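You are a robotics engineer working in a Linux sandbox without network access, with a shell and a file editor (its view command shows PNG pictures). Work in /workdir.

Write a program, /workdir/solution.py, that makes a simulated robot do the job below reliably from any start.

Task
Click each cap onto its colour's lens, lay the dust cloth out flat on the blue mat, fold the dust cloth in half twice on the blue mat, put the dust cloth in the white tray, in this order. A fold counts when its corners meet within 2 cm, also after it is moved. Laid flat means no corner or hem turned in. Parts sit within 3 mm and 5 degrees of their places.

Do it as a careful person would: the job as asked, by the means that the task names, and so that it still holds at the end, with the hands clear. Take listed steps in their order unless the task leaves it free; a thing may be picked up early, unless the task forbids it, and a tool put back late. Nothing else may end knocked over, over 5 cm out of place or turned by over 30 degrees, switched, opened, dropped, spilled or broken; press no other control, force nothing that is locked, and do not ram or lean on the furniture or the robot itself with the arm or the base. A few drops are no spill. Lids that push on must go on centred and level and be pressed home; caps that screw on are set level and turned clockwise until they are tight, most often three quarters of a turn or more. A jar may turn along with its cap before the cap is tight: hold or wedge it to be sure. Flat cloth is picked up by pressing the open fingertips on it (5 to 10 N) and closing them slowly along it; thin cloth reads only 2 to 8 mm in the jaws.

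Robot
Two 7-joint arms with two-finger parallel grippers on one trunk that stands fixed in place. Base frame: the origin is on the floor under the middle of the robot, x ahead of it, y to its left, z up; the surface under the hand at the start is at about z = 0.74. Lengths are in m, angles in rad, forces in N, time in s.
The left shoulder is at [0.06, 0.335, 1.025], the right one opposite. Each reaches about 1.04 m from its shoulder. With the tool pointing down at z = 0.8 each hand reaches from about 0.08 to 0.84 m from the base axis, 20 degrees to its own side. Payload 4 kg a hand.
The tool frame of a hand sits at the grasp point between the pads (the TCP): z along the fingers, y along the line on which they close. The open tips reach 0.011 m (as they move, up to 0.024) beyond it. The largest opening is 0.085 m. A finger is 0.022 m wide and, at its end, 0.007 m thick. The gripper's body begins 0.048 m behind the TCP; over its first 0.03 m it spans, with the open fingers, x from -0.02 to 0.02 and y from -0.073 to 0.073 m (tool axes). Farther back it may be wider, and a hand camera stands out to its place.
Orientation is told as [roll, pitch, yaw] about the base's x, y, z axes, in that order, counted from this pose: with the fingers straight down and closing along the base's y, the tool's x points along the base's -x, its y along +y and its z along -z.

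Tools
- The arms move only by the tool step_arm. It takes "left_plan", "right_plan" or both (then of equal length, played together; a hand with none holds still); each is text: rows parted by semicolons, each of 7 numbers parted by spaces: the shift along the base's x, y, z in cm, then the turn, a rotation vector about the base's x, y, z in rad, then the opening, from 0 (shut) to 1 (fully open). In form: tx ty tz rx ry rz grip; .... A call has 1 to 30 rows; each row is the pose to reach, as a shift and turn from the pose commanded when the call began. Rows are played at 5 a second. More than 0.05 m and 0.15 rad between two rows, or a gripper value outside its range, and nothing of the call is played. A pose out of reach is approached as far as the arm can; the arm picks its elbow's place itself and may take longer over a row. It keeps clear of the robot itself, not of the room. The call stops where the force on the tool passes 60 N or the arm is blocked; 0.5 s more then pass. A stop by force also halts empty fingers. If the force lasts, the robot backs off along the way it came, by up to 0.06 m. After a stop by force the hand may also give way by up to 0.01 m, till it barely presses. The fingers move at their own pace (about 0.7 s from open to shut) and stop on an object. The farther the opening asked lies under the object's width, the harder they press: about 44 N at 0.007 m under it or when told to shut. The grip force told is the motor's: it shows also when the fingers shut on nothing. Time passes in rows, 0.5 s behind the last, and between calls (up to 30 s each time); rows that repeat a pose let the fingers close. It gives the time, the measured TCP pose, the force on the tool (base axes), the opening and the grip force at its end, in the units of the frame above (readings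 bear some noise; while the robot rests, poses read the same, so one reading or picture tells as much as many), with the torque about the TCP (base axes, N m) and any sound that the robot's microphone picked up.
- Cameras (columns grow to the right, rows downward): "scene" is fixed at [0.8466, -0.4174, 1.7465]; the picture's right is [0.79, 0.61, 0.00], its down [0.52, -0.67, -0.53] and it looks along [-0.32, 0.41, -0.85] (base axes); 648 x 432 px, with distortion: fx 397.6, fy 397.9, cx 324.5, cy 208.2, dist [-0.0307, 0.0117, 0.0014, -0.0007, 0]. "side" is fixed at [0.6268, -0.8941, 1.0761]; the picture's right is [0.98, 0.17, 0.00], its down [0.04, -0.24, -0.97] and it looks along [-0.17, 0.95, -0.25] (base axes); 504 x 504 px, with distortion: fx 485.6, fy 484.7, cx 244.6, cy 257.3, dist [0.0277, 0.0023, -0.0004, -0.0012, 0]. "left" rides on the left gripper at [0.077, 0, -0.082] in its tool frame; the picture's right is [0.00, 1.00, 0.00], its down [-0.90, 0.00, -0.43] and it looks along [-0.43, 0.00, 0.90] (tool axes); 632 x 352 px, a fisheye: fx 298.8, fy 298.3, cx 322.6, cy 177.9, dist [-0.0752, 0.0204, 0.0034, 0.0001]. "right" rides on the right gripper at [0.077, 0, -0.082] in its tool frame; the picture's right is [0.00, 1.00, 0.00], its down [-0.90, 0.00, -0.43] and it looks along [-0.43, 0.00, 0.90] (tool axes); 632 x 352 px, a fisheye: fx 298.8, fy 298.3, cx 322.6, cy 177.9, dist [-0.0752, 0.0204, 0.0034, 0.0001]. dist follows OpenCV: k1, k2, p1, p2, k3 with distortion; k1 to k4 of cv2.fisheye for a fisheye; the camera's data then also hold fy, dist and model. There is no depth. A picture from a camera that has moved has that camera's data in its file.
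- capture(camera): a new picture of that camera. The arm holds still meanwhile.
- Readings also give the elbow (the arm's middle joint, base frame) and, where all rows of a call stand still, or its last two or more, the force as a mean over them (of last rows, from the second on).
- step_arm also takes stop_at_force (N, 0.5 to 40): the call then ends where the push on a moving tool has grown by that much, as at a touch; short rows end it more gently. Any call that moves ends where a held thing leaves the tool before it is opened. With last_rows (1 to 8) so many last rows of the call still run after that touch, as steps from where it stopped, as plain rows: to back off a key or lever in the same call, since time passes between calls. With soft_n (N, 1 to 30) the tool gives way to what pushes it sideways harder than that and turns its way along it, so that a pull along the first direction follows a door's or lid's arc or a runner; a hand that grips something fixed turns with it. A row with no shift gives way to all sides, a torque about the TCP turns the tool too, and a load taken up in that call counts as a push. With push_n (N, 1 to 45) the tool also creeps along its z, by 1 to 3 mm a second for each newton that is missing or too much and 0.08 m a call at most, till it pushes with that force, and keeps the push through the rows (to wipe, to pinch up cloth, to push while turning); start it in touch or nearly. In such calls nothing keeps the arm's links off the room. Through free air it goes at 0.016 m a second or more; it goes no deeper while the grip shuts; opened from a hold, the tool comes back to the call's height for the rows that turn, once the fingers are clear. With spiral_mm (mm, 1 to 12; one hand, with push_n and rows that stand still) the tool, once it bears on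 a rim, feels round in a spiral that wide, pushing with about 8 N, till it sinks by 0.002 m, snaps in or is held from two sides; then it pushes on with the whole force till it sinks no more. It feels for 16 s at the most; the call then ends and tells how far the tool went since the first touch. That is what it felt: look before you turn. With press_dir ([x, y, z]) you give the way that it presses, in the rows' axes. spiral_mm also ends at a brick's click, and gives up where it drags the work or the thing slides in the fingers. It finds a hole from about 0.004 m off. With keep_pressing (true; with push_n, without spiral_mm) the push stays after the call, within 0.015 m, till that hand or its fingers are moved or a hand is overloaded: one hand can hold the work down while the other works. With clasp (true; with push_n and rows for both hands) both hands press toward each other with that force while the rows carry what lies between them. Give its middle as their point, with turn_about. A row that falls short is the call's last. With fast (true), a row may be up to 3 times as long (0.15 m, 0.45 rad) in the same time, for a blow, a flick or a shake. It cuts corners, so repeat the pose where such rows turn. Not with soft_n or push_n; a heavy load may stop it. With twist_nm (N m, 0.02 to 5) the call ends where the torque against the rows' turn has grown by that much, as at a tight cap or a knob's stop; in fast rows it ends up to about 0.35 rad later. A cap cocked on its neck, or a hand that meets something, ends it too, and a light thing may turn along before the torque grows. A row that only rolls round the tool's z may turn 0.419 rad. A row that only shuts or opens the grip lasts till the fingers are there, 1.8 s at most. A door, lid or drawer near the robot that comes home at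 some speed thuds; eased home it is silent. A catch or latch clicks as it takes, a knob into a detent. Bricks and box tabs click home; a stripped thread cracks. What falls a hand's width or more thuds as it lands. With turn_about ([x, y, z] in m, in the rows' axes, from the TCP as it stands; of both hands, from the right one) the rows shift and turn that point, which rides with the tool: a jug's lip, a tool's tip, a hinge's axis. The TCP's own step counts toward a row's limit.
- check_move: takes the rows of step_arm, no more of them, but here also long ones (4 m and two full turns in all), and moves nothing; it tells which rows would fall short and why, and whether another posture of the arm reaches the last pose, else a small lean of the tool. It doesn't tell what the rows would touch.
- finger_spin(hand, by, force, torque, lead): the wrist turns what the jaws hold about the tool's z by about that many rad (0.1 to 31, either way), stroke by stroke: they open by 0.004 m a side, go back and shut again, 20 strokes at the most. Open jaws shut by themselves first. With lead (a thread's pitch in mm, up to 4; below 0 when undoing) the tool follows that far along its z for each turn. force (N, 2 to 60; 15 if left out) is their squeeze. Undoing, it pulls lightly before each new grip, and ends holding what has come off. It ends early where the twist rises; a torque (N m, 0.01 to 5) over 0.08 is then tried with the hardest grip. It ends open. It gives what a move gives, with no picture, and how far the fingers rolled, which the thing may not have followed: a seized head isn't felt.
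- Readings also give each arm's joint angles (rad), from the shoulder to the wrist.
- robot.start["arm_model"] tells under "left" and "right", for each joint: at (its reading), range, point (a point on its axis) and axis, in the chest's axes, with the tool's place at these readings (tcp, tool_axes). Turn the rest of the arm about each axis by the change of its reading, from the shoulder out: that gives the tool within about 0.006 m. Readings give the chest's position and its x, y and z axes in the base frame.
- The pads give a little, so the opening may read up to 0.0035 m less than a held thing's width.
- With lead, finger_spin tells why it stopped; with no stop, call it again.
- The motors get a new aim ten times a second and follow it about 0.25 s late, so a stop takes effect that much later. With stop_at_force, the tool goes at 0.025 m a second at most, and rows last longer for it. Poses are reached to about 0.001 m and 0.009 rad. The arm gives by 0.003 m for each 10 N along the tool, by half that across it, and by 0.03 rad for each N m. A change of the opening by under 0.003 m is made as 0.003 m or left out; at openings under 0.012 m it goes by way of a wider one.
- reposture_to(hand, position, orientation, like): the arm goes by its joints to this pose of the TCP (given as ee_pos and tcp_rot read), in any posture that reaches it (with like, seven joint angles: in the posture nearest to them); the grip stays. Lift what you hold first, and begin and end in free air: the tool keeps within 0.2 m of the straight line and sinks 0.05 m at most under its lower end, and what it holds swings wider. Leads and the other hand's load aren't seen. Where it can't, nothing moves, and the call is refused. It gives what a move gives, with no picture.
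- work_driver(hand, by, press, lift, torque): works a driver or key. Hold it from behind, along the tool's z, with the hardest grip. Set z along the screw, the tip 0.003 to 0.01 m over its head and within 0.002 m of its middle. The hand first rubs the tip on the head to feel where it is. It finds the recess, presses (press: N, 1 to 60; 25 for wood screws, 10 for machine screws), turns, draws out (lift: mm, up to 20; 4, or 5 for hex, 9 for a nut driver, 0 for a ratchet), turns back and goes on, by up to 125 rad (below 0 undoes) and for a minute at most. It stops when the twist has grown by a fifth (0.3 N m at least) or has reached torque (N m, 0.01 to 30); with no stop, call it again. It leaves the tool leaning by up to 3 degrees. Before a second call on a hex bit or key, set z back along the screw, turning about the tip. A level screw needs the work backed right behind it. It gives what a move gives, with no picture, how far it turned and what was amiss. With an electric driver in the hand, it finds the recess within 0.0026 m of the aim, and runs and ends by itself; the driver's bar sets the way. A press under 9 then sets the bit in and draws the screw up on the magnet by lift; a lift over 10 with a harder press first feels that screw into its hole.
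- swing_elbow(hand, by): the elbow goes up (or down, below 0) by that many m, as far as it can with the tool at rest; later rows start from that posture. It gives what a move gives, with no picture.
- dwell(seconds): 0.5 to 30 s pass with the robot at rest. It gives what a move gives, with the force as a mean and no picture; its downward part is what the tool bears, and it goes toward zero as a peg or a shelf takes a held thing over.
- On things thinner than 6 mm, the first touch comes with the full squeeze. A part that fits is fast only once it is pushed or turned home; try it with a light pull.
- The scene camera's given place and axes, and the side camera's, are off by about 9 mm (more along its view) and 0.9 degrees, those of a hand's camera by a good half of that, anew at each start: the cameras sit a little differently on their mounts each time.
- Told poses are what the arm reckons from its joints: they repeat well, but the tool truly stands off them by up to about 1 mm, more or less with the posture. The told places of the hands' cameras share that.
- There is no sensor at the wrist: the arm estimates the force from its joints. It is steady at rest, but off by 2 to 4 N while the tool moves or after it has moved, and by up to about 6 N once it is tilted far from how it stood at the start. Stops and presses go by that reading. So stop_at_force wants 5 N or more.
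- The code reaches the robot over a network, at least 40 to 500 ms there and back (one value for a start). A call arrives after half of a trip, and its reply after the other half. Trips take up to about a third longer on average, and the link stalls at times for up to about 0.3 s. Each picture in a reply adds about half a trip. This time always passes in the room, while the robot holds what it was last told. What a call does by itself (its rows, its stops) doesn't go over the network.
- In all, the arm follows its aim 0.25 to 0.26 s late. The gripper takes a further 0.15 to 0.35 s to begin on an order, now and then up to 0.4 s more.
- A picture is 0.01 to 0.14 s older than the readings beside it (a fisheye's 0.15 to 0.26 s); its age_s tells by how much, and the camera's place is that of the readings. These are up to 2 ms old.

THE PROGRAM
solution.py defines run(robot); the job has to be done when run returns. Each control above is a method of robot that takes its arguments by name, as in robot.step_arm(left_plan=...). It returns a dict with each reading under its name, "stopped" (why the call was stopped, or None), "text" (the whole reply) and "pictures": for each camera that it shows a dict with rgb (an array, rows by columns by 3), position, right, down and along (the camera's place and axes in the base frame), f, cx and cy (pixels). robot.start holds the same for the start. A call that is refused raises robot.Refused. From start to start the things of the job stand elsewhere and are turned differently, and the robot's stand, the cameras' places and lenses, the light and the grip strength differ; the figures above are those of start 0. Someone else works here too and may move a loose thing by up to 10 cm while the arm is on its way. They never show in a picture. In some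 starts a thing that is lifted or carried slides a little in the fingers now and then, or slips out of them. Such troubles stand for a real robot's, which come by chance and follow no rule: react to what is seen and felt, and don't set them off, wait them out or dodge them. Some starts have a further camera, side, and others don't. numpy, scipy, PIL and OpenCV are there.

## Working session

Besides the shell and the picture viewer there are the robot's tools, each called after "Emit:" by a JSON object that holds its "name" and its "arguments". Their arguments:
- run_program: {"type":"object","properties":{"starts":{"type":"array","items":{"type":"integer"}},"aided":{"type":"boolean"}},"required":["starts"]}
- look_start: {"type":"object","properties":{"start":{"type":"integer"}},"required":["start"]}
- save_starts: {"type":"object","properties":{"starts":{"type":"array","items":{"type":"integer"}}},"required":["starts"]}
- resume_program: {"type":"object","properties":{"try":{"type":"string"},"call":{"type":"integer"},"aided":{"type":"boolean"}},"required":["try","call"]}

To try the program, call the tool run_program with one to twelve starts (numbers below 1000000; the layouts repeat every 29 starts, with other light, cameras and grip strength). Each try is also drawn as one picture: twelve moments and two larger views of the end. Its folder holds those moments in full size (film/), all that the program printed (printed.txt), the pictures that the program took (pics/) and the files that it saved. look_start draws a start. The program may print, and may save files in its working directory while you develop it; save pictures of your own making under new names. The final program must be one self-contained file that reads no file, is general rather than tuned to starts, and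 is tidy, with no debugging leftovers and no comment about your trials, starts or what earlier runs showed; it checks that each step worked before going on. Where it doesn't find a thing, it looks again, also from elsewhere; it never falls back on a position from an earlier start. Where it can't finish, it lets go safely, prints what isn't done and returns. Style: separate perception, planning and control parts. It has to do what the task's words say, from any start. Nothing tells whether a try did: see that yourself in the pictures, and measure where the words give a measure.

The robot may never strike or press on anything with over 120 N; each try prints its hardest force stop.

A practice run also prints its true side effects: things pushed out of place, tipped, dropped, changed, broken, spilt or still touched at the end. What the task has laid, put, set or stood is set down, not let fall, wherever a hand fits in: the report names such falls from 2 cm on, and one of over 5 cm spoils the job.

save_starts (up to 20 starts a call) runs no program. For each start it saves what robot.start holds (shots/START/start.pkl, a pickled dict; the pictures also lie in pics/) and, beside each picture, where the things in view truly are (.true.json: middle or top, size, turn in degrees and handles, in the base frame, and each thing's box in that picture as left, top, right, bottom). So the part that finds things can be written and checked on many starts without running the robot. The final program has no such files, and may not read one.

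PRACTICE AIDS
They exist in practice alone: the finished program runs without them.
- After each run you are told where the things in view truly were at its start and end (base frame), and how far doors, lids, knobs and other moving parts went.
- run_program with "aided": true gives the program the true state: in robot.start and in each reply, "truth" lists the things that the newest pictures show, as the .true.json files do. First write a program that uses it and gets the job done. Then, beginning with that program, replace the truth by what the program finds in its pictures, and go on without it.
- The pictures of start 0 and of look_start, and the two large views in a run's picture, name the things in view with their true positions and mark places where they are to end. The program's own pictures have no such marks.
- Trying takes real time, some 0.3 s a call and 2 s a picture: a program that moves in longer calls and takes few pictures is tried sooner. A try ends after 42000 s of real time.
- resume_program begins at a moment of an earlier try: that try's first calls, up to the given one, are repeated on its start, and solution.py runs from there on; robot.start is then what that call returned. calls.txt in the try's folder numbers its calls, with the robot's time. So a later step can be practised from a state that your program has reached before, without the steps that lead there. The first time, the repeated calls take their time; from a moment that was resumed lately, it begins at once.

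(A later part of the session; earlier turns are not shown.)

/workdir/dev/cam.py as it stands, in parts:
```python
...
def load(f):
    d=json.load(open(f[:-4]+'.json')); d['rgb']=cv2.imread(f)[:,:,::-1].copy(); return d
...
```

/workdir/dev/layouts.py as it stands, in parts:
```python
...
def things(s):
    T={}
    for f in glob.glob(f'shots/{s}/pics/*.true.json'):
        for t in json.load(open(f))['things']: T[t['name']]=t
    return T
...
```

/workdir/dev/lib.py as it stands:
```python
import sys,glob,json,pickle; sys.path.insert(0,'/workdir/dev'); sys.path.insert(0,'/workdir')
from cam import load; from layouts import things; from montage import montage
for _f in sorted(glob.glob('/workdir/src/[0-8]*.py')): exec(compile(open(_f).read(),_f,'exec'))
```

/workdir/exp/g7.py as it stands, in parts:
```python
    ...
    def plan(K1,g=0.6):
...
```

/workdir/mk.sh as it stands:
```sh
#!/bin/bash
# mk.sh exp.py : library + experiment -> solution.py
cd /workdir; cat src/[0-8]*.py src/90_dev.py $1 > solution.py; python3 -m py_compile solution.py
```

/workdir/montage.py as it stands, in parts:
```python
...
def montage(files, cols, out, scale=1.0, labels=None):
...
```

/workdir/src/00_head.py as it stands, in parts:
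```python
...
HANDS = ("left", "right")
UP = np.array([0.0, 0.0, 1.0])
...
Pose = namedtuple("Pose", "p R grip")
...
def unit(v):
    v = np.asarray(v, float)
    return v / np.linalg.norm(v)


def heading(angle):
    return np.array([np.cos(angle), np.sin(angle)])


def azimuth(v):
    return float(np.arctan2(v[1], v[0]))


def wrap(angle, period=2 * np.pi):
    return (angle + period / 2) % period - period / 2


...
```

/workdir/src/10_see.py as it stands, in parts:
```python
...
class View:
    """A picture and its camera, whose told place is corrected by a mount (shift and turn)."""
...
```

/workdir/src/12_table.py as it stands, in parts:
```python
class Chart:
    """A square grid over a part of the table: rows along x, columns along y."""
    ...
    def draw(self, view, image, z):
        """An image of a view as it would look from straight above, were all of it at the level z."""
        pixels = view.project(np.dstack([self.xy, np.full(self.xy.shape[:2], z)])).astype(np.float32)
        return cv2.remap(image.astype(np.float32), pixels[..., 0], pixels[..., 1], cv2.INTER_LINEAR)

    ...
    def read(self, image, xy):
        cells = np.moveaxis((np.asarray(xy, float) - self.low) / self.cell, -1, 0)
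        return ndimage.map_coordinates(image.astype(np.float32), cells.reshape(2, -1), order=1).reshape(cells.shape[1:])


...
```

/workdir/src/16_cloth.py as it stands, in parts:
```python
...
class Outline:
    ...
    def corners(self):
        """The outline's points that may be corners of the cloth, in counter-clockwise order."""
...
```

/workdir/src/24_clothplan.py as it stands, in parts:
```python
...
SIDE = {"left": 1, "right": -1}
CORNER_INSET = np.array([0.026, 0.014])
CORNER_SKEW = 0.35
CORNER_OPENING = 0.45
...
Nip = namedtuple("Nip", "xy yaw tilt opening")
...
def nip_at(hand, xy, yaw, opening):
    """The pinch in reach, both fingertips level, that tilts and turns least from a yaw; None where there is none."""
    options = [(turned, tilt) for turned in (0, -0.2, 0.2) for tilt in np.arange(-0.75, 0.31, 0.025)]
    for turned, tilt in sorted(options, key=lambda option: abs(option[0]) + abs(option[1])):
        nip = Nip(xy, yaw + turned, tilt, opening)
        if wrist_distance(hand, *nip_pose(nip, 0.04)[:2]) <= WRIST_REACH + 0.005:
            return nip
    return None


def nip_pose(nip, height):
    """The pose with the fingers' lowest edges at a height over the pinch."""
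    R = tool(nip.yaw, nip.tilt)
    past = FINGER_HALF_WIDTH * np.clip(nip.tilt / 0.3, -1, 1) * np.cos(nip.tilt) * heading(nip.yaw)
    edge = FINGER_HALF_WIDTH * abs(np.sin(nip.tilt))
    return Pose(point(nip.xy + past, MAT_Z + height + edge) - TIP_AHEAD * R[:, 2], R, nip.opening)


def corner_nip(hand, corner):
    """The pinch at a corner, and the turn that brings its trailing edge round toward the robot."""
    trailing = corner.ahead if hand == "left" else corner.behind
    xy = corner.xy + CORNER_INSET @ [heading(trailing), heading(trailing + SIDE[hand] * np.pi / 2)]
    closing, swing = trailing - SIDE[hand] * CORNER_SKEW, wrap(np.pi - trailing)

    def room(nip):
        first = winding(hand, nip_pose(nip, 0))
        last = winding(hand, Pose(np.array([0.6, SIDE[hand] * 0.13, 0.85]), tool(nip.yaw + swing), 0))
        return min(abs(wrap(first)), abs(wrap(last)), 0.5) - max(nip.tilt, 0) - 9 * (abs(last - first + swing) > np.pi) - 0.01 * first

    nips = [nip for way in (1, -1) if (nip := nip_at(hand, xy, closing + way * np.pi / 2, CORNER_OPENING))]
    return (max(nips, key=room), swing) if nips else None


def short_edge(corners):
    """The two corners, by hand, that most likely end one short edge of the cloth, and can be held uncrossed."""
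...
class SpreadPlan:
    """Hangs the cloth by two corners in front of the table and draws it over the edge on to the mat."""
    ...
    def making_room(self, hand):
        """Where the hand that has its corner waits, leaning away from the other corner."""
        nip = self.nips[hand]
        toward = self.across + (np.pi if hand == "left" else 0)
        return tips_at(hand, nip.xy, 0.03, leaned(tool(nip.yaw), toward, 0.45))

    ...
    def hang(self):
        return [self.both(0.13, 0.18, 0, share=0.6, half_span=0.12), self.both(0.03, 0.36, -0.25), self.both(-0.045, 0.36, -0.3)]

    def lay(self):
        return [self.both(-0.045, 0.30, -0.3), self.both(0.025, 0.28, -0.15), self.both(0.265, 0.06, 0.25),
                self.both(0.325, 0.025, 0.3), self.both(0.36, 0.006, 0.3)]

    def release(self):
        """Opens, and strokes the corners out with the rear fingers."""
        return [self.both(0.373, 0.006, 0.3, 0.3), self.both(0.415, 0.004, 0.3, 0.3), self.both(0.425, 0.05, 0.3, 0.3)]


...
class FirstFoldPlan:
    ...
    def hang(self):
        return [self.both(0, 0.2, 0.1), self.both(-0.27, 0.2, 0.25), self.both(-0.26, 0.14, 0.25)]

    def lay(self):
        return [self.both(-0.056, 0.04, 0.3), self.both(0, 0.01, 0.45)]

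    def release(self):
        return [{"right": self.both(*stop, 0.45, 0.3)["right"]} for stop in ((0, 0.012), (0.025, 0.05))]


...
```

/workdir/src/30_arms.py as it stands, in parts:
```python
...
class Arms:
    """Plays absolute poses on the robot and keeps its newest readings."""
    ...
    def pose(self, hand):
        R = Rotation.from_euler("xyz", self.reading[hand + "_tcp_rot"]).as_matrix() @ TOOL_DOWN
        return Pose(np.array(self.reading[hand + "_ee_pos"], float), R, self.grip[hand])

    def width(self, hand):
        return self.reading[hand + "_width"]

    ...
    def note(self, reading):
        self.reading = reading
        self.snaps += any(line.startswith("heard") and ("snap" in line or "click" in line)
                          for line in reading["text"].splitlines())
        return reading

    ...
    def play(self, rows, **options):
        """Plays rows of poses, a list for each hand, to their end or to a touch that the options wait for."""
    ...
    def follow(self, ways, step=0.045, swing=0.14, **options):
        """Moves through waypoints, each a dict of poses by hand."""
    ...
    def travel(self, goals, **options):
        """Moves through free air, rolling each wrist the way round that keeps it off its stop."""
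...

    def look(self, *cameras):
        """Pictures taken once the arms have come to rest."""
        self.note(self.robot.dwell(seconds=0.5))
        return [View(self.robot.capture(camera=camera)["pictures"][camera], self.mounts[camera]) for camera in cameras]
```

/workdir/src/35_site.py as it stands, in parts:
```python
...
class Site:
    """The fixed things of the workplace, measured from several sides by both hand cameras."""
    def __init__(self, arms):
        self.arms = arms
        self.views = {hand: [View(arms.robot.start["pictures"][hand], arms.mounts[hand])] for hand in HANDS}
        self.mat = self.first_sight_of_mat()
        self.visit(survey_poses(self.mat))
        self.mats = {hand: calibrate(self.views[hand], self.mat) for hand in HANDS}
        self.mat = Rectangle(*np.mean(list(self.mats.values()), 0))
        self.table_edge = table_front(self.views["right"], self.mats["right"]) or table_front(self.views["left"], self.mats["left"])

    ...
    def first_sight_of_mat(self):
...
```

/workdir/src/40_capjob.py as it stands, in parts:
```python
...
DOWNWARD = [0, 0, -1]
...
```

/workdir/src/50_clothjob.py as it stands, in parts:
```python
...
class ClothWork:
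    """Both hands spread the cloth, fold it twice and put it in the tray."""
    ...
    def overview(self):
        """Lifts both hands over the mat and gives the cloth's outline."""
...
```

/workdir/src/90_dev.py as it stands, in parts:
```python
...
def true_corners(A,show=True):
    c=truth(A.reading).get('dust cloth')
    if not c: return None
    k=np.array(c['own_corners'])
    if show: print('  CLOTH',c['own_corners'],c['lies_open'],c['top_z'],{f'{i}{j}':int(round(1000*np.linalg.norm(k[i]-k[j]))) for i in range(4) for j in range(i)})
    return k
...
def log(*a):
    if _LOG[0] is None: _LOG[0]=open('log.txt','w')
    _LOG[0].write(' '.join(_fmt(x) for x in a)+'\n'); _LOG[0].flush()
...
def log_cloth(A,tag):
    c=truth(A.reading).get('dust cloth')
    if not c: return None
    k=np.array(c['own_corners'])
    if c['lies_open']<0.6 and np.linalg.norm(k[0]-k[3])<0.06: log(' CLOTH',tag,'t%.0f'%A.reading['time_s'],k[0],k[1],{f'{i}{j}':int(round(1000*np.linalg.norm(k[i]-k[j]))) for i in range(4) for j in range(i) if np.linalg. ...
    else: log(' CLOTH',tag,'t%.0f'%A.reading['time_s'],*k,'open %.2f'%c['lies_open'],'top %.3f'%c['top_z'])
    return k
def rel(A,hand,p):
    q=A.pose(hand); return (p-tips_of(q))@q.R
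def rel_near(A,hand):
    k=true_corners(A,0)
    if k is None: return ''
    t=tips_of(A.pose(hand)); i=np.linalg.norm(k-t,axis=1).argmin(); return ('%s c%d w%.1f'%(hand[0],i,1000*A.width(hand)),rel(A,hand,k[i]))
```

Emit:
{"name": "run_program", "arguments": {"starts": [0,7,12,14,18,25,3,20], "aided": true}}

```text
start 0: the program ran to its end; ended at 73 s after 44 calls; force stops 0; side effects: none; picture: runs/048_start0/film.png
truly, at the start (base frame, m): purple lens cap middle [0.678, -0.304, 0.746], turned -99.0 degrees; red lens cap middle [0.549, -0.31, 0.746], turned -93.0 degrees; yellow lens cap middle [0.474, -0.306, 0.746], turned -72.0 degrees; green lens cap middle [0.754, -0.298, 0.746], turned -80.0 degrees; blue lens cap middle [0.472, -0.378, 0.746], turned 99.0 degrees; dust cloth middle [0.632, 0.123, 0.751], its own corners [[0.472, -0.053, 0.743], [0.631, -0.012, 0.743], [0.796, 0.29, 0.761], [0.654, 0.249, 0.743]], 39% lying open; blue mat top [0.675, 0.09, 0.742], turned -90.0 degrees; white tray top [0.618, 0.49, 0.744], turned -83.0 degrees; chamber cover middle [0.58, -0.47, 0.757], turned -90.0 degrees; scrap tray middle [0.72, -0.47, 0.751], turned -90.0 degrees
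truly, at the end (base frame, m): purple lens cap middle [0.678, -0.304, 0.746], turned -99.0 degrees; red lens cap middle [0.549, -0.31, 0.746], turned -93.0 degrees; yellow lens cap middle [0.474, -0.306, 0.746], turned -72.0 degrees; green lens cap middle [0.754, -0.298, 0.746], turned -80.0 degrees; blue lens cap middle [0.472, -0.378, 0.746], turned 99.0 degrees; dust cloth middle [0.671, 0.036, 0.743], its own corners [[0.872, -0.114, 0.744], [0.87, 0.16, 0.743], [0.474, 0.184, 0.743], [0.479, -0.115, 0.743]], 99% lying open; blue mat top [0.675, 0.09, 0.742], turned -90.0 degrees; white tray top [0.618, 0.49, 0.744], turned -83.0 degrees; white tray middle [0.618, 0.49, 0.755], turned -83.0 degrees

start 7: the program ran to its end; ended at 66 s after 44 calls; force stops 0; side effects: none; picture: runs/048_start7/film.png
truly, at the start (base frame, m): purple lens cap middle [0.68, -0.535, 0.746], turned -69.0 degrees; red lens cap middle [0.608, -0.531, 0.746], turned 180.0 degrees; yellow lens cap middle [0.454, -0.494, 0.746], turned 151.0 degrees; green lens cap middle [0.766, -0.503, 0.746], turned -88.0 degrees; blue lens cap middle [0.524, -0.535, 0.746], turned -81.0 degrees; dust cloth middle [0.64, -0.094, 0.751], its own corners [[0.561, -0.318, 0.743], [0.692, -0.219, 0.743], [0.725, 0.125, 0.762], [0.61, 0.031, 0.743]], 39% lying open; blue mat top [0.675, -0.11, 0.742], turned -90.0 degrees; white tray top [0.675, 0.291, 0.744], turned -87.0 degrees; chamber cover middle [0.58, -0.67, 0.757], turned -90.0 degrees; scrap tray middle [0.72, -0.67, 0.751], turned -90.0 degrees
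truly, at the end (base frame, m): purple lens cap middle [0.68, -0.535, 0.746], turned -69.0 degrees; red lens cap middle [0.608, -0.531, 0.746], turned 180.0 degrees; yellow lens cap middle [0.454, -0.494, 0.746], turned 151.0 degrees; green lens cap middle [0.766, -0.503, 0.746], turned -88.0 degrees; blue lens cap middle [0.524, -0.535, 0.746], turned -81.0 degrees; dust cloth middle [0.662, -0.058, 0.744], its own corners [[0.869, -0.201, 0.743], [0.8, 0.054, 0.743], [0.458, 0.078, 0.743], [0.483, -0.219, 0.743]], 97% lying open; blue mat top [0.675, -0.11, 0.742], turned -90.0 degrees; white tray top [0.675, 0.291, 0.744], turned -87.0 degrees; white tray middle [0.675, 0.291, 0.755], turned -87.0 degrees

start 12: the program ran to its end; ended at 76 s after 44 calls; force stops 0; side effects: none; picture: runs/048_start12/film.png
truly, at the start (base frame, m): purple lens cap middle [0.64, -0.492, 0.746], turned 77.0 degrees; red lens cap middle [0.678, -0.404, 0.746], turned 83.0 degrees; yellow lens cap middle [0.484, -0.451, 0.746], turned 12.0 degrees; green lens cap middle [0.744, -0.415, 0.746], turned -23.0 degrees; blue lens cap middle [0.585, -0.412, 0.746], turned -113.0 degrees; dust cloth middle [0.727, -0.045, 0.751], its own corners [[0.62, -0.258, 0.743], [0.764, -0.175, 0.743], [0.842, 0.159, 0.762], [0.714, 0.082, 0.743]], 39% lying open; blue mat top [0.675, -0.01, 0.742], turned -90.0 degrees; white tray top [0.64, 0.403, 0.744], turned -91.0 degrees; chamber cover middle [0.58, -0.57, 0.757], turned -90.0 degrees; scrap tray middle [0.72, -0.57, 0.751], turned -90.0 degrees
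truly, at the end (base frame, m): purple lens cap middle [0.64, -0.492, 0.746], turned 77.0 degrees; red lens cap middle [0.678, -0.404, 0.746], turned 83.0 degrees; yellow lens cap middle [0.484, -0.451, 0.746], turned 12.0 degrees; green lens cap middle [0.744, -0.415, 0.746], turned -23.0 degrees; blue lens cap middle [0.585, -0.412, 0.746], turned -113.0 degrees; dust cloth middle [0.653, 0.004, 0.743], its own corners [[0.857, -0.147, 0.743], [0.794, 0.117, 0.743], [0.459, 0.154, 0.743], [0.461, -0.144, 0.743]], 99% lying open; blue mat top [0.675, -0.01, 0.742], turned -90.0 degrees; white tray top [0.64, 0.403, 0.744], turned -91.0 degrees; white tray middle [0.64, 0.403, 0.755], turned -91.0 degrees

start 14: the program ran to its end; ended at 54 s after 36 calls; force stops 0; side effects: lc cloth is still touched; picture: runs/048_start14/film.png
truly, at the start (base frame, m): purple lens cap middle [0.658, -0.553, 0.746], turned -27.0 degrees; red lens cap middle [0.624, -0.489, 0.746], turned -94.0 degrees; yellow lens cap middle [0.485, -0.549, 0.746], turned 66.0 degrees; green lens cap middle [0.723, -0.531, 0.746], turned 39.0 degrees; blue lens cap middle [0.567, -0.509, 0.746], turned -86.0 degrees; dust cloth middle [0.622, -0.125, 0.751], its own corners [[0.536, -0.346, 0.743], [0.671, -0.251, 0.743], [0.716, 0.092, 0.761], [0.597, 0.001, 0.743]], 39% lying open; blue mat top [0.675, -0.11, 0.742], turned -90.0 degrees; white tray top [0.654, 0.273, 0.744], turned -86.0 degrees; chamber cover middle [0.58, -0.67, 0.757], turned -90.0 degrees; scrap tray middle [0.72, -0.67, 0.751], turned -90.0 degrees
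truly, at the end (base frame, m): purple lens cap middle [0.658, -0.553, 0.746], turned -27.0 degrees; red lens cap middle [0.624, -0.489, 0.746], turned -94.0 degrees; yellow lens cap middle [0.485, -0.549, 0.746], turned 66.0 degrees; green lens cap middle [0.723, -0.531, 0.746], turned 39.0 degrees; blue lens cap middle [0.567, -0.509, 0.746], turned -86.0 degrees; dust cloth middle [0.617, -0.134, 0.755], its own corners [[0.529, -0.328, 0.768], [0.664, -0.255, 0.743], [0.709, 0.081, 0.763], [0.595, -0.007, 0.743]], 36% lying open; blue mat top [0.675, -0.11, 0.742], turned -90.0 degrees; white tray top [0.654, 0.273, 0.744], turned -86.0 degrees; chamber cover middle [0.58, -0.67, 0.757], turned -90.0 degrees; scrap tray middle [0.72, -0.67, 0.751], turned -90.0 degrees; microscope leaflet middle [0.901, -0.59, 0.873], turned 90.0 degrees

start 18: the program ran to its end; ended at 76 s after 44 calls; force stops 0; side effects: none; picture: runs/048_start18/film.png
truly, at the start (base frame, m): purple lens cap middle [0.727, -0.337, 0.746], turned -113.0 degrees; red lens cap middle [0.519, -0.385, 0.746], turned -164.0 degrees; yellow lens cap middle [0.534, -0.296, 0.746], turned -81.0 degrees; green lens cap middle [0.755, -0.277, 0.746], turned -100.0 degrees; blue lens cap middle [0.658, -0.305, 0.746], turned -133.0 degrees; dust cloth middle [0.684, 0.084, 0.751], its own corners [[0.506, -0.074, 0.743], [0.669, -0.048, 0.743], [0.872, 0.226, 0.765], [0.718, 0.208, 0.743]], 39% lying open; blue mat top [0.675, 0.09, 0.742], turned -90.0 degrees; white tray top [0.613, 0.477, 0.744], turned -92.0 degrees; chamber cover middle [0.58, -0.47, 0.757], turned -90.0 degrees; white tray middle [0.613, 0.477, 0.755], turned -92.0 degrees
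truly, at the end (base frame, m): purple lens cap middle [0.727, -0.337, 0.746], turned -113.0 degrees; red lens cap middle [0.519, -0.385, 0.746], turned -164.0 degrees; yellow lens cap middle [0.534, -0.296, 0.746], turned -81.0 degrees; green lens cap middle [0.755, -0.277, 0.746], turned -100.0 degrees; blue lens cap middle [0.658, -0.305, 0.746], turned -133.0 degrees; dust cloth middle [0.669, 0.045, 0.743], its own corners [[0.866, -0.114, 0.743], [0.87, 0.148, 0.743], [0.484, 0.206, 0.743], [0.468, -0.093, 0.743]], 97% lying open; blue mat top [0.675, 0.09, 0.742], turned -90.0 degrees; white tray top [0.613, 0.477, 0.744], turned -92.0 degrees; white tray middle [0.613, 0.477, 0.755], turned -92.0 degrees

start 25: the program ran to its end; ended at 42 s after 29 calls; force stops 0; side effects: none; picture: runs/048_start25/film.png
truly, at the start (base frame, m): purple lens cap middle [0.623, -0.453, 0.746], turned 176.0 degrees; red lens cap middle [0.569, -0.445, 0.746], turned 24.0 degrees; yellow lens cap middle [0.502, -0.459, 0.746], turned -93.0 degrees; green lens cap middle [0.691, -0.459, 0.746], turned -123.0 degrees; blue lens cap middle [0.493, -0.573, 0.746], turned -101.0 degrees; dust cloth middle [0.714, -0.074, 0.751], its own corners [[0.606, -0.287, 0.743], [0.75, -0.205, 0.743], [0.829, 0.131, 0.761], [0.701, 0.053, 0.743]], 39% lying open; blue mat top [0.675, -0.06, 0.742], turned -90.0 degrees; white tray top [0.684, 0.352, 0.744], turned -89.0 degrees
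truly, at the end (base frame, m): purple lens cap middle [0.623, -0.453, 0.746], turned 176.0 degrees; red lens cap middle [0.569, -0.445, 0.746], turned 24.0 degrees; yellow lens cap middle [0.502, -0.459, 0.746], turned -93.0 degrees; green lens cap middle [0.691, -0.459, 0.746], turned -123.0 degrees; blue lens cap middle [0.493, -0.573, 0.746], turned -101.0 degrees; dust cloth middle [0.714, -0.074, 0.751], its own corners [[0.604, -0.289, 0.743], [0.75, -0.206, 0.743], [0.829, 0.131, 0.761], [0.701, 0.053, 0.743]], 38% lying open; blue mat top [0.675, -0.06, 0.742], turned -90.0 degrees; white tray top [0.684, 0.352, 0.744], turned -89.0 degrees; chamber cover middle [0.58, -0.62, 0.757], turned -90.0 degrees; scrap tray middle [0.72, -0.62, 0.751], turned -90.0 degrees; microscope leaflet middle [0.901, -0.54, 0.873], turned 90.0 degrees; white tray middle [0.684, 0.352, 0.755], turned -89.0 degrees

start 3: the program ran to its end; ended at 41 s after 29 calls; force stops 0; side effects: none; picture: runs/048_start3/film.png
truly, at the start (base frame, m): purple lens cap middle [0.68, -0.404, 0.746], turned -147.0 degrees; red lens cap middle [0.59, -0.352, 0.746], turned 109.0 degrees; yellow lens cap middle [0.658, -0.336, 0.746], turned -20.0 degrees; green lens cap middle [0.749, -0.363, 0.746], turned -108.0 degrees; blue lens cap middle [0.487, -0.395, 0.746], turned -19.0 degrees; dust cloth middle [0.631, 0.083, 0.751], its own corners [[0.51, -0.122, 0.743], [0.657, -0.049, 0.743], [0.758, 0.28, 0.761], [0.627, 0.211, 0.743]], 38% lying open; blue mat top [0.675, 0.04, 0.742], turned -90.0 degrees; white tray top [0.673, 0.436, 0.744], turned -91.0 degrees; chamber cover middle [0.58, -0.52, 0.757], turned -90.0 degrees; scrap tray middle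 [0.72, -0.52, 0.751], turned -90.0 degrees
truly, at the end (base frame, m): purple lens cap middle [0.68, -0.404, 0.746], turned -147.0 degrees; red lens cap middle [0.59, -0.352, 0.746], turned 109.0 degrees; yellow lens cap middle [0.658, -0.336, 0.746], turned -20.0 degrees; green lens cap middle [0.749, -0.363, 0.746], turned -108.0 degrees; blue lens cap middle [0.487, -0.395, 0.746], turned -19.0 degrees; dust cloth middle [0.631, 0.082, 0.751], its own corners [[0.508, -0.125, 0.743], [0.657, -0.049, 0.743], [0.758, 0.28, 0.761], [0.627, 0.211, 0.743]], 38% lying open; blue mat top [0.675, 0.04, 0.742], turned -90.0 degrees; white tray top [0.673, 0.436, 0.744], turned -91.0 degrees; white tray middle [0.673, 0.436, 0.755], turned -91.0 degrees; chamber cover middle [0.58, -0.52, 0.757], turned -90.0 degrees

start 20: the program ran to its end; ended at 130 s after 59 calls; force stops 0; side effects: lc cloth is still touched; picture: runs/048_start20/film.png
truly, at the start (base frame, m): purple lens cap middle [0.679, -0.394, 0.746], turned -60.0 degrees; red lens cap middle [0.584, -0.353, 0.746], turned -91.0 degrees; yellow lens cap middle [0.474, -0.479, 0.746], turned 30.0 degrees; green lens cap middle [0.746, -0.381, 0.746], turned 132.0 degrees; blue lens cap middle [0.493, -0.363, 0.746], turned -162.0 degrees; dust cloth middle [0.616, 0.021, 0.751], its own corners [[0.486, -0.178, 0.743], [0.635, -0.114, 0.743], [0.755, 0.211, 0.76], [0.618, 0.148, 0.743]], 39% lying open; blue mat top [0.675, 0.04, 0.742], turned -90.0 degrees; white tray top [0.613, 0.445, 0.744], turned -89.0 degrees; chamber cover middle [0.58, -0.52, 0.757], turned -90.0 degrees; scrap tray middle [0.72, -0.52, 0.751], turned -90.0 degrees
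truly, at the end (base frame, m): purple lens cap middle [0.679, -0.394, 0.746], turned -60.0 degrees; red lens cap middle [0.584, -0.353, 0.746], turned -91.0 degrees; yellow lens cap middle [0.474, -0.479, 0.746], turned 30.0 degrees; green lens cap middle [0.746, -0.381, 0.746], turned 132.0 degrees; blue lens cap middle [0.493, -0.363, 0.746], turned -162.0 degrees; dust cloth middle [0.538, 0.04, 0.744], its own corners [[0.509, -0.147, 0.747], [0.406, 0.124, 0.706], [0.411, 0.162, 0.736], [0.498, -0.122, 0.746]], 54% lying open; blue mat top [0.675, 0.04, 0.742], turned -90.0 degrees; white tray top [0.613, 0.445, 0.744], turned -89.0 degrees; white tray middle [0.613, 0.445, 0.755], turned -89.0 degrees
```

```bash
cd /workdir; cat > dev/lg.sh <<'E'
#!/bin/bash
# lg.sh run [grep-v pattern]
for d in /workdir/runs/$1_start*; do echo "== ${d##*start}"; grep -v "${2:-^$}" $d/log.txt | cut -c1-${3:-200}; done
E
chmod +x dev/lg.sh; dev/lg.sh 048 "open 0.3[89] top 0.77\| closed"
```

```text
== 0
 match 0.000 yaw 3.28 tilt 0.00
 lifted ((r c0 w2.1 [-18.4 0.4 1.4]))
 match 0.005 yaw 2.56 tilt 0.00
 lifted ((l c1 w1.6 [-0.3 26 21]))
gap 0.055
 CLOTH laid t60 [810 -118 752] [822 150 743] [452 190 743] [449 -110 743] open 0.92 top 0.768
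((l c1 w1.6 [-7.3 17.6 14.0]) (r c0 w2.1 [-16.3 -0.0 1.8]))
 CLOTH overview t70 [872 -114 744] [870 160 743] [474 184 743] [479 -115 743] open 0.99 top 0.757
sheet [667 37 -1.9 388 294] ([478 -117] None None [472 183]) area 1.002 flaws 0.13 0.31 0.14 0.12
TROUBLE not flat
 CLOTH end t70 [872 -114 744] [870 160 743] [474 184 743] [479 -115 743] open 0.99 top 0.757
== 12
 match 0.003 yaw 3.54 tilt 0.00
 lifted ((r c0 w2.4 [-16.5 -0.1 1.2]))
 match 0.001 yaw 2.79 tilt -0.45
 lifted ((l c1 w1.7 [-2.4 5.6 18.2]))
gap 0.040
 CLOTH laid t63 [812 -147 753] [793 134 743] [454 159 743] [451 -141 743] open 0.92 top 0.768
((l c1 w1.7 [-4.3 -14.8 3.8]) (r c0 w2.4 [-14.7 0.5 -0.2]))
 CLOTH overview t73 [857 -147 743] [794 117 743] [459 154 743] [461 -144 743] open 0.99 top 0.759
sheet [651 5.5 0.2 387 297] ([460 -147] None None [458 154]) area 0.995 flaws 0.14 0.32 0.09
TROUBLE not flat
 CLOTH end t73 [857 -147 743] [794 117 743] [459 154 743] [461 -144 743] open 0.99 top 0.759
== 14
 match 0.000 yaw 3.63 tilt 0.00
 lifted ((r c0 w3.1 [-18.2 1.1 1.5]))
 match 0.005 yaw 2.92 tilt -0.40
 lifted ((l c1 w0.0 [-3.5 24 27]))
 CLOTH end t52 [529 -328 768] [664 -255 743] [709 81 763] [595 -7.0 743] open 0.36 top 0.798
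== 18
 match 0.000 yaw 3.14 tilt 0.00
 lifted ((r c0 w1.9 [-19.7 1.0 -2.7]))
 match 0.000 yaw 2.44 tilt 0.00
 lifted ((l c1 w1.6 [11.6 27 19.7]))
gap 0.060
 CLOTH laid t63 [809 -124 755] [827 157 743] [453 200 743] [437 -98 743] open 0.95 top 0.762
((l c1 w1.6 [3.8 20 15.0]) (r c0 w1.9 [-19.3 0.4 -2.2]))
 CLOTH overview t74 [866 -114 743] [870 148 743] [484 206 743] [468 -93 743] open 0.97 top 0.760
sheet [662 46 -81 385 290] ([464 -95] None None [483 205]) area 0.984 flaws 0.18 0.36 0.16 0.27
TROUBLE not flat
 CLOTH end t74 [866 -114 743] [870 148 743] [484 206 743] [468 -93 743] open 0.97 top 0.760
== 20
 match 0.000 yaw 3.49 tilt 0.00
 lifted ((r c0 w2.0 [-23 -0.3 0.6]))
 match 0.003 yaw 2.71 tilt 0.00
 lifted ((l c1 w1.7 [-12.3 34 16.0]))
gap 0.054
 CLOTH laid t72 [814 -153 753] [835 123 745] [455 161 743] [452 -138 743] open 0.96 top 0.772
((l c1 w1.7 [-0.6 28 14.8]) (r c0 w2.0 [-22 0.8 -0.1]))
 CLOTH overview t82 [873 -154 743] [883 141 744] [502 181 743] [479 -116 743] open 1.00 top 0.756
sheet [683 18.6 -86 389 295] ([480 -116] [875 -152] [885 143] [503 183]) area 1.007 flaws 0.08 0.22 0.19 0.15
 match 0.000 yaw 1.47 tilt 0.00
 match 0.000 yaw -1.66 tilt 0.00
 lifted ((l c2 w2.5 [-19.4 161 19.5]) (r c3 w2.5 [-18.1 -171 21]))
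 CLOTH half t122 [509 -147 747] [406 124 706] {'21': 49, '30': 27} open 0.54 top 0.767
half [540 43 368 196 304] goal [545 42 349 195 300] [503 -134] edge 0.4350
  STEP t=127.6  (right hand out of reach, approached as far as the arm can: row 18 (row 18: the arm would meet the robot's body; short by 0.003 m and 0.052 rad)) r [0.4227, 0.101, 0.9082] F[0.6, -0.1,
TROUBLE an arm could not go on
 CLOTH end t128 [509 -147 747] [406 124 706] {'21': 49, '30': 27} open 0.54 top 0.767
== 25
  STEP t=1.9  (right joints [2.487, -0.874, 1.911, 1.21, 0.81, 1.559, 2.018]) l [0.5652, 0.135, 0.9401] F[1.2, 0.6, 0.9] w0.0853 | r [0.6054, -0.3796, 0.9898] F[-0.2, 0.1, 0.3] w0.0853
  STEP t=5.8  (right joints [2.531, -0.96, 2.142, 1.157, 0.775, 1.393, 1.283]) l [0.6256, 0.1352, 1.0304] F[1.0, 1.1, -1.0] w0.0853 | r [0.6452, -0.4206, 0.9105] F[-0.7, 1.1, -1.6] w0.0853
  STEP t=10.7  (right joints [2.794, -0.777, 2.471, 1.025, 0.449, 1.47, -0.218]) l [0.5953, 0.1755, 0.9297] F[1.0, 0.3, -0.3] w0.0853 | r [0.6448, -0.34, 0.9899] F[1.7, -0.7, -0.5] w0.0853
  STEP t=15.5  (right joints [2.756, -0.81, 2.466, 1.215, 0.487, 1.276, -1.845]) l [0.5952, 0.235, 1.0195] F[0.2, 0.0, -1.2] w0.0853 | r [0.6352, -0.3394, 0.9202] F[1.5, 1.1, 1.4] w0.0853
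  STEP t=22.9  (right joints [2.688, -0.96, 1.607, 0.981, 0.817, 1.723, 0.92]) l [0.6156, 0.0997, 1.0691] F[0.6, -0.2, -1.1] w0.0853 | r [0.6158, -0.22, 1.0697] F[2.1, 0.3, -2.3] w0.0853
  STEP t=27.2  (right joints [2.731, -1.073, 2.094, 1.4, 0.949, 1.216, -0.293]) r [0.6182, -0.2616, 0.8158] F[0.4, -0.1, 1.1] w0.0381
  STEP t=28.4  (right joints [2.744, -1.127, 2.15, 1.435, 0.997, 1.122, -0.33]) r [0.6184, -0.2614, 0.7698] F[0.7, 1.9, 1.9] w0.0381
 match 0.000 yaw 3.58 tilt 0.00
  STEP t=39.0  (right joints [2.744, -1.133, 2.15, 1.435, 1.004, 1.115, -0.335]) r [0.6197, -0.2606, 0.7676] F[-0.1, 1.7, 7.0] w0.0077
  STEP t=40.0 stopped in row 1 (right hand): the held thing left the tool; the commanded pose is now the measured one (right joints [2.737, -1.103, 2.128, 1.428, 0.981, 1.152, -0.323]) r [0.6184, -0.2
TROUBLE it has left the fingers
== 3
 match 0.000 yaw 3.49 tilt 0.00
  STEP t=39.6 stopped in row 1 (right hand): the held thing left the tool; the commanded pose is now the measured one  r [0.5245, -0.0977, 0.7881] F[-1.3, 0.4, -1.4] w0.0000
TROUBLE it has left the fingers
== 7
 match 0.000 yaw 3.71 tilt 0.00
 lifted ((r c0 w2.4 [-22 -0.7 0.7]))
 match 0.001 yaw 2.96 tilt -0.37
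 lifted ((l c1 w1.6 [-14.2 15.5 16.5]))
gap 0.035
 CLOTH laid t55 [813 -205 753] [785 68 743] [452 99 743] [450 -201 743] open 0.94 top 0.764
((l c1 w1.6 [-19.9 -16.1 2.3]) (r c0 w2.4 [-21 0.9 0.5]))
 CLOTH overview t65 [869 -201 743] [800 54 743] [458 78 743] [483 -219 743] open 0.97 top 0.760
sheet [658 -54 69 384 296] ([482 -219] None None [456 81]) area 0.974 flaws 0.14 0.40 0.12
TROUBLE not flat
 CLOTH end t65 [869 -201 743] [800 54 743] [458 78 743] [483 -219 743] open 0.97 top 0.760
```

```bash
cd /workdir; python3 - <<'E'
import pickle
o=[]
for s in range(40):
    d=pickle.load(open(f'shots/{s}/start.pkl','rb'))
    for h in ('left','right'):
        j=d[h+'_joint angles']
        if j[1]<0.2 or abs(j[0])>1.3 or abs(j[4])>1.5 or j[5]<0: o.append((s,h,j))
for x in o: print(x)
E
tail -32 runs/048_start20/calls.txt | cut -c1-90 | head -30; grep -h closed runs/048_start{25,3,14,0}/log.txt
cat > dev/ov.py <<'E'
from lib import *
# ov.py run cols cell start:cam:index ... : top views of the mat
ims=[];lab=[]
for a in sys.argv[4:]:
    s,cam,k=a.split(':'); f=sorted(glob.glob(f'/workdir/runs/{sys.argv[1]}_start{s}/pics/*{cam}.png'))[int(k)]
    v=View(load(f),np.zeros(6)); yc=things(int(s)%29)['blue mat']['top'][1]
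    ch=Chart((0.36,yc-0.27),(0.92,yc+0.27),float(sys.argv[3]))
    ims.append((ch.draw(v,v.smooth,0.744)[:,:,::-1]*255).astype(np.uint8).copy()); lab.append(s+' '+f.split('/')[-1][:-4])
montage(ims,int(sys.argv[2]),'v/m1.png',1,lab)
E
python3 dev/ov.py 048 3 0.0014 0:left:-2 12:left:-2 18:left:-2 7:left:-2 20:left:-3 20:right:-2
```

```text
(25, 'right', [2.014, -0.628, 1.325, 1.593, 0.613, 1.693, 2.482])
28 52.2 s step_arm
29 53.5 s step_arm
30 54.9 s dwell
31 55.4 s capture
32 59.3 s step_arm
33 60.4 s step_arm
34 65.3 s step_arm
35 71.8 s step_arm
36 74.7 s step_arm
37 76.1 s step_arm
38 81.0 s step_arm
39 82.4 s dwell
40 82.8 s capture
41 83.4 s capture
42 86.1 s step_arm
43 87.4 s step_arm
44 88.8 s dwell
45 89.2 s capture
46 89.8 s capture
47 103.3 s step_arm
48 105.2 s step_arm
49 110.0 s step_arm
50 113.8 s step_arm
51 115.3 s step_arm
52 117.4 s step_arm
53 120.8 s step_arm
54 122.2 s dwell
55 122.6 s capture
56 127.6 s step_arm
57 129.0 s dwell
 closed (((r c0 w7.7 [-21 5.9 0.4]) [1.1 0.5 -2.3]))
 closed (((r c0 w6.5 [-22 6.2 1.0]) [0.9 1.4 -2.3]))
 closed (((r c0 w3.1 [-18.6 1.9 1.6]) [2.0 0.5 -2.8]))
 closed (((l c1 w0.0 [-1.7 18.8 4.3]) [0.3 -1.6 -2.5]))
TROUBLE the fingers closed on nothing
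 closed (((r c0 w2.1 [-18.9 0.4 0.5]) [0.6 0.6 -2.1]))
 closed (((l c1 w1.6 [8.1 32 1.5]) [1.9 -0.3 -2.1]))
```

View /workdir/v/m1.png

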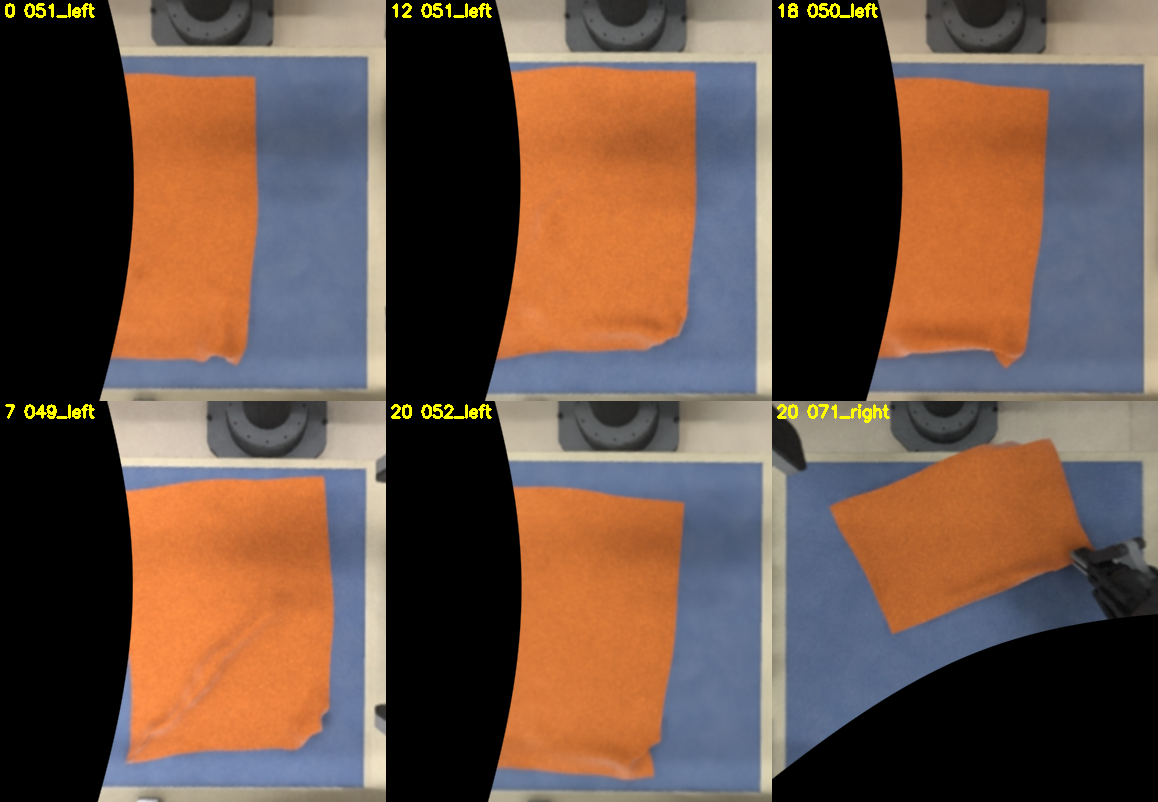

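```bash
cd /workdir; python3 - <<'E'
s=open('src/30_arms.py').read()
s=s.replace('''    def look(self, *cameras):''','''    def unflip(self, hand):
        """Turns a shoulder that stands bent over backward, and so near a joint's end, the usual way round."""
        joints = np.array(self.reading[hand + "_joint angles"])
        if joints[1] < 0:
            joints[:3] = wrap(joints[0] + np.pi), -joints[1], wrap(joints[2] + np.pi)
            self.note(self.robot.reposture_to(hand=hand, position=self.reading[hand + "_ee_pos"],
                                              orientation=self.reading[hand + "_tcp_rot"], like=joints.tolist()))
            log("unflip", self.reading["time_s"], str(self.reading[hand + "_joint angles"]))  # DEV

    def look(self, *cameras):''')
open('src/30_arms.py','w').write(s)
s=open('src/35_site.py').read()
s=s.replace('''        self.mat = self.first_sight_of_mat()
''','''        for hand in HANDS:
            arms.unflip(hand)
        self.mat = self.first_sight_of_mat()
''')
open('src/35_site.py','w').write(s)
s=open('src/24_clothplan.py').read()
s=s.replace("CORNER_INSET = np.array([0.026, 0.014])\nCORNER_SKEW = 0.35","CORNER_INSET = np.array([0.020, 0.013])")
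s=s.replace("    closing, swing = trailing - SIDE[hand] * CORNER_SKEW, wrap(np.pi - trailing)\n","    swing = wrap(np.pi - trailing)\n").replace("closing + way * np.pi / 2","trailing + way * np.pi / 2")
s=s.replace("for turned in (0, -0.2, 0.2)","for turned in (0, -0.17, 0.17, -0.35, 0.35)").replace("key=lambda option: abs(option[0])","key=lambda option: 0.35 * abs(option[0])")
open('src/24_clothplan.py','w').write(s)
E
cat > exp/pt.py <<'E'
def close(A,nips,force,n):
    A.travel({h:nip_pose(p,0.04) for h,p in nips.items()}); A.follow([{h:nip_pose(p,0.004) for h,p in nips.items()}])
    P={h:A.pose(h) for h in nips}; t=A.reading['time_s']
    try: A.play({h:[p._replace(grip=p.grip*(1-s)) for s in [0,0]+[k/n for k in range(1,n+1)]+[1]] for h,p in P.items()},push_n=force,press_dir=DOWNWARD)
    except Slipped: pass
    w={h:A.width(h) for h in nips}; t=A.reading['time_s']-t
    for k in range(3):
        try: A.follow([{h:Pose(P[h].p+0.022*UP,P[h].R,0) for h in nips}]); break
        except Slipped: pass
    return w,t
def reopen(A,nips):
    for h in nips: A.grip[h]=1e-4
    A.follow([{h:nip_pose(p,0.003)._replace(grip=1e-4) for h,p in nips.items()}])
    P={h:A.pose(h) for h in nips}
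    A.play({h:[p._replace(grip=nips[h].opening*s+1e-4) for s in (0,0,0.5,1)] for h,p in P.items()},push_n=5,press_dir=DOWNWARD)
    A.follow([{h:nip_pose(p,0.04) for h,p in nips.items()}])
def run(robot):
    A=Arms(robot); S=Site(A); W=ClothWork(A,S); rng=np.random.default_rng(int(robot.start['right_ee_pos'][2]*1e4))
    try:
        O=W.overview(); plan=SpreadPlan(short_edge(O.corners()),W.mat)
        for h in ('right','left'):
            if h=='left' and plan.nips[h].tilt>-0.3: plan.nips[h]=plan.nips[h]._replace(tilt=-0.3)
            for k in range(4):
                w,t=close(A,{h:plan.nips[h]},7,5); log('BUNDLE',k,'tilt %.2f w0 %.1f'%(plan.nips[h].tilt,1000*w[h]),rel_near(A,h))
                if 0.0018<A.width(h)<0.004: break
                if k<3: reopen(A,{h:plan.nips[h]})
            if h=='right': A.follow([{h:plan.making_room(h)}])
        A.follow(plan.hang(),step=0.04); A.follow(plan.lay(),step=0.025); A.follow(plan.release(),step=0.012)
        W.overview()
        for cyc in range(10):
            c=true_corners(A,0)[:,:2]; N={}; mid=cyc<6
            g=rng.choice([0.35,0.45,0.55,0.7] if mid else [0.35,0.45,0.55]); f=rng.choice([5,9]); n=int(rng.choice([1,5])); ex=rng.choice([0.001,0.007]); bis=rng.choice([0,1])
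            if min(np.linalg.norm(c[0]-c[3]),np.linalg.norm(c[1]-c[2]))<0.34: log('messy'); break
            for h,(a,b) in (('left',(2,1)),('right',(3,0))):
                e=unit(c[b]-c[a]); yaw=azimuth(e)+SIDE[h]*np.pi/2
                if mid: N[h]=Nip(c[a]+0.195*e-0.02*heading(yaw),yaw,0,g)
                elif bis: N[h]=Nip(c[a]+(g*0.0425+ex+0.003)*unit(e-heading(yaw)),yaw+SIDE[h]*np.pi*0.75,0,g)
                else: N[h]=Nip(c[a]+(g*0.0425+ex)*e-0.013*heading(yaw),yaw,0,g)
            w,t=close(A,N,f,n); k=true_corners(A,0)
            for h,(a,b) in (('left',(2,1)),('right',(3,0))):
                r=[rel(A,h,k[i]) for i in (a,b)]; L0=np.linalg.norm(c[b]-c[a])
                if mid: log('MID',h[0],g,f,n,'%.1f %.1f'%(1000*w[h],1000*A.width(h)),'%.0f %.0f %.0f t%.0f'%(1000*abs(r[0][1]),1000*abs(r[1][1]),1000*L0,t))
                else: log('COR',h[0],g,f,n,ex,bis,'%.1f %.1f'%(1000*w[h],1000*A.width(h)),r[0])
            reopen(A,N)
        W.overview()
    except Trouble as t:
        log('TROUBLE',t); log_cloth(A,'end')
E
./mk.sh exp/pt.py
```

```text
(no output)
```

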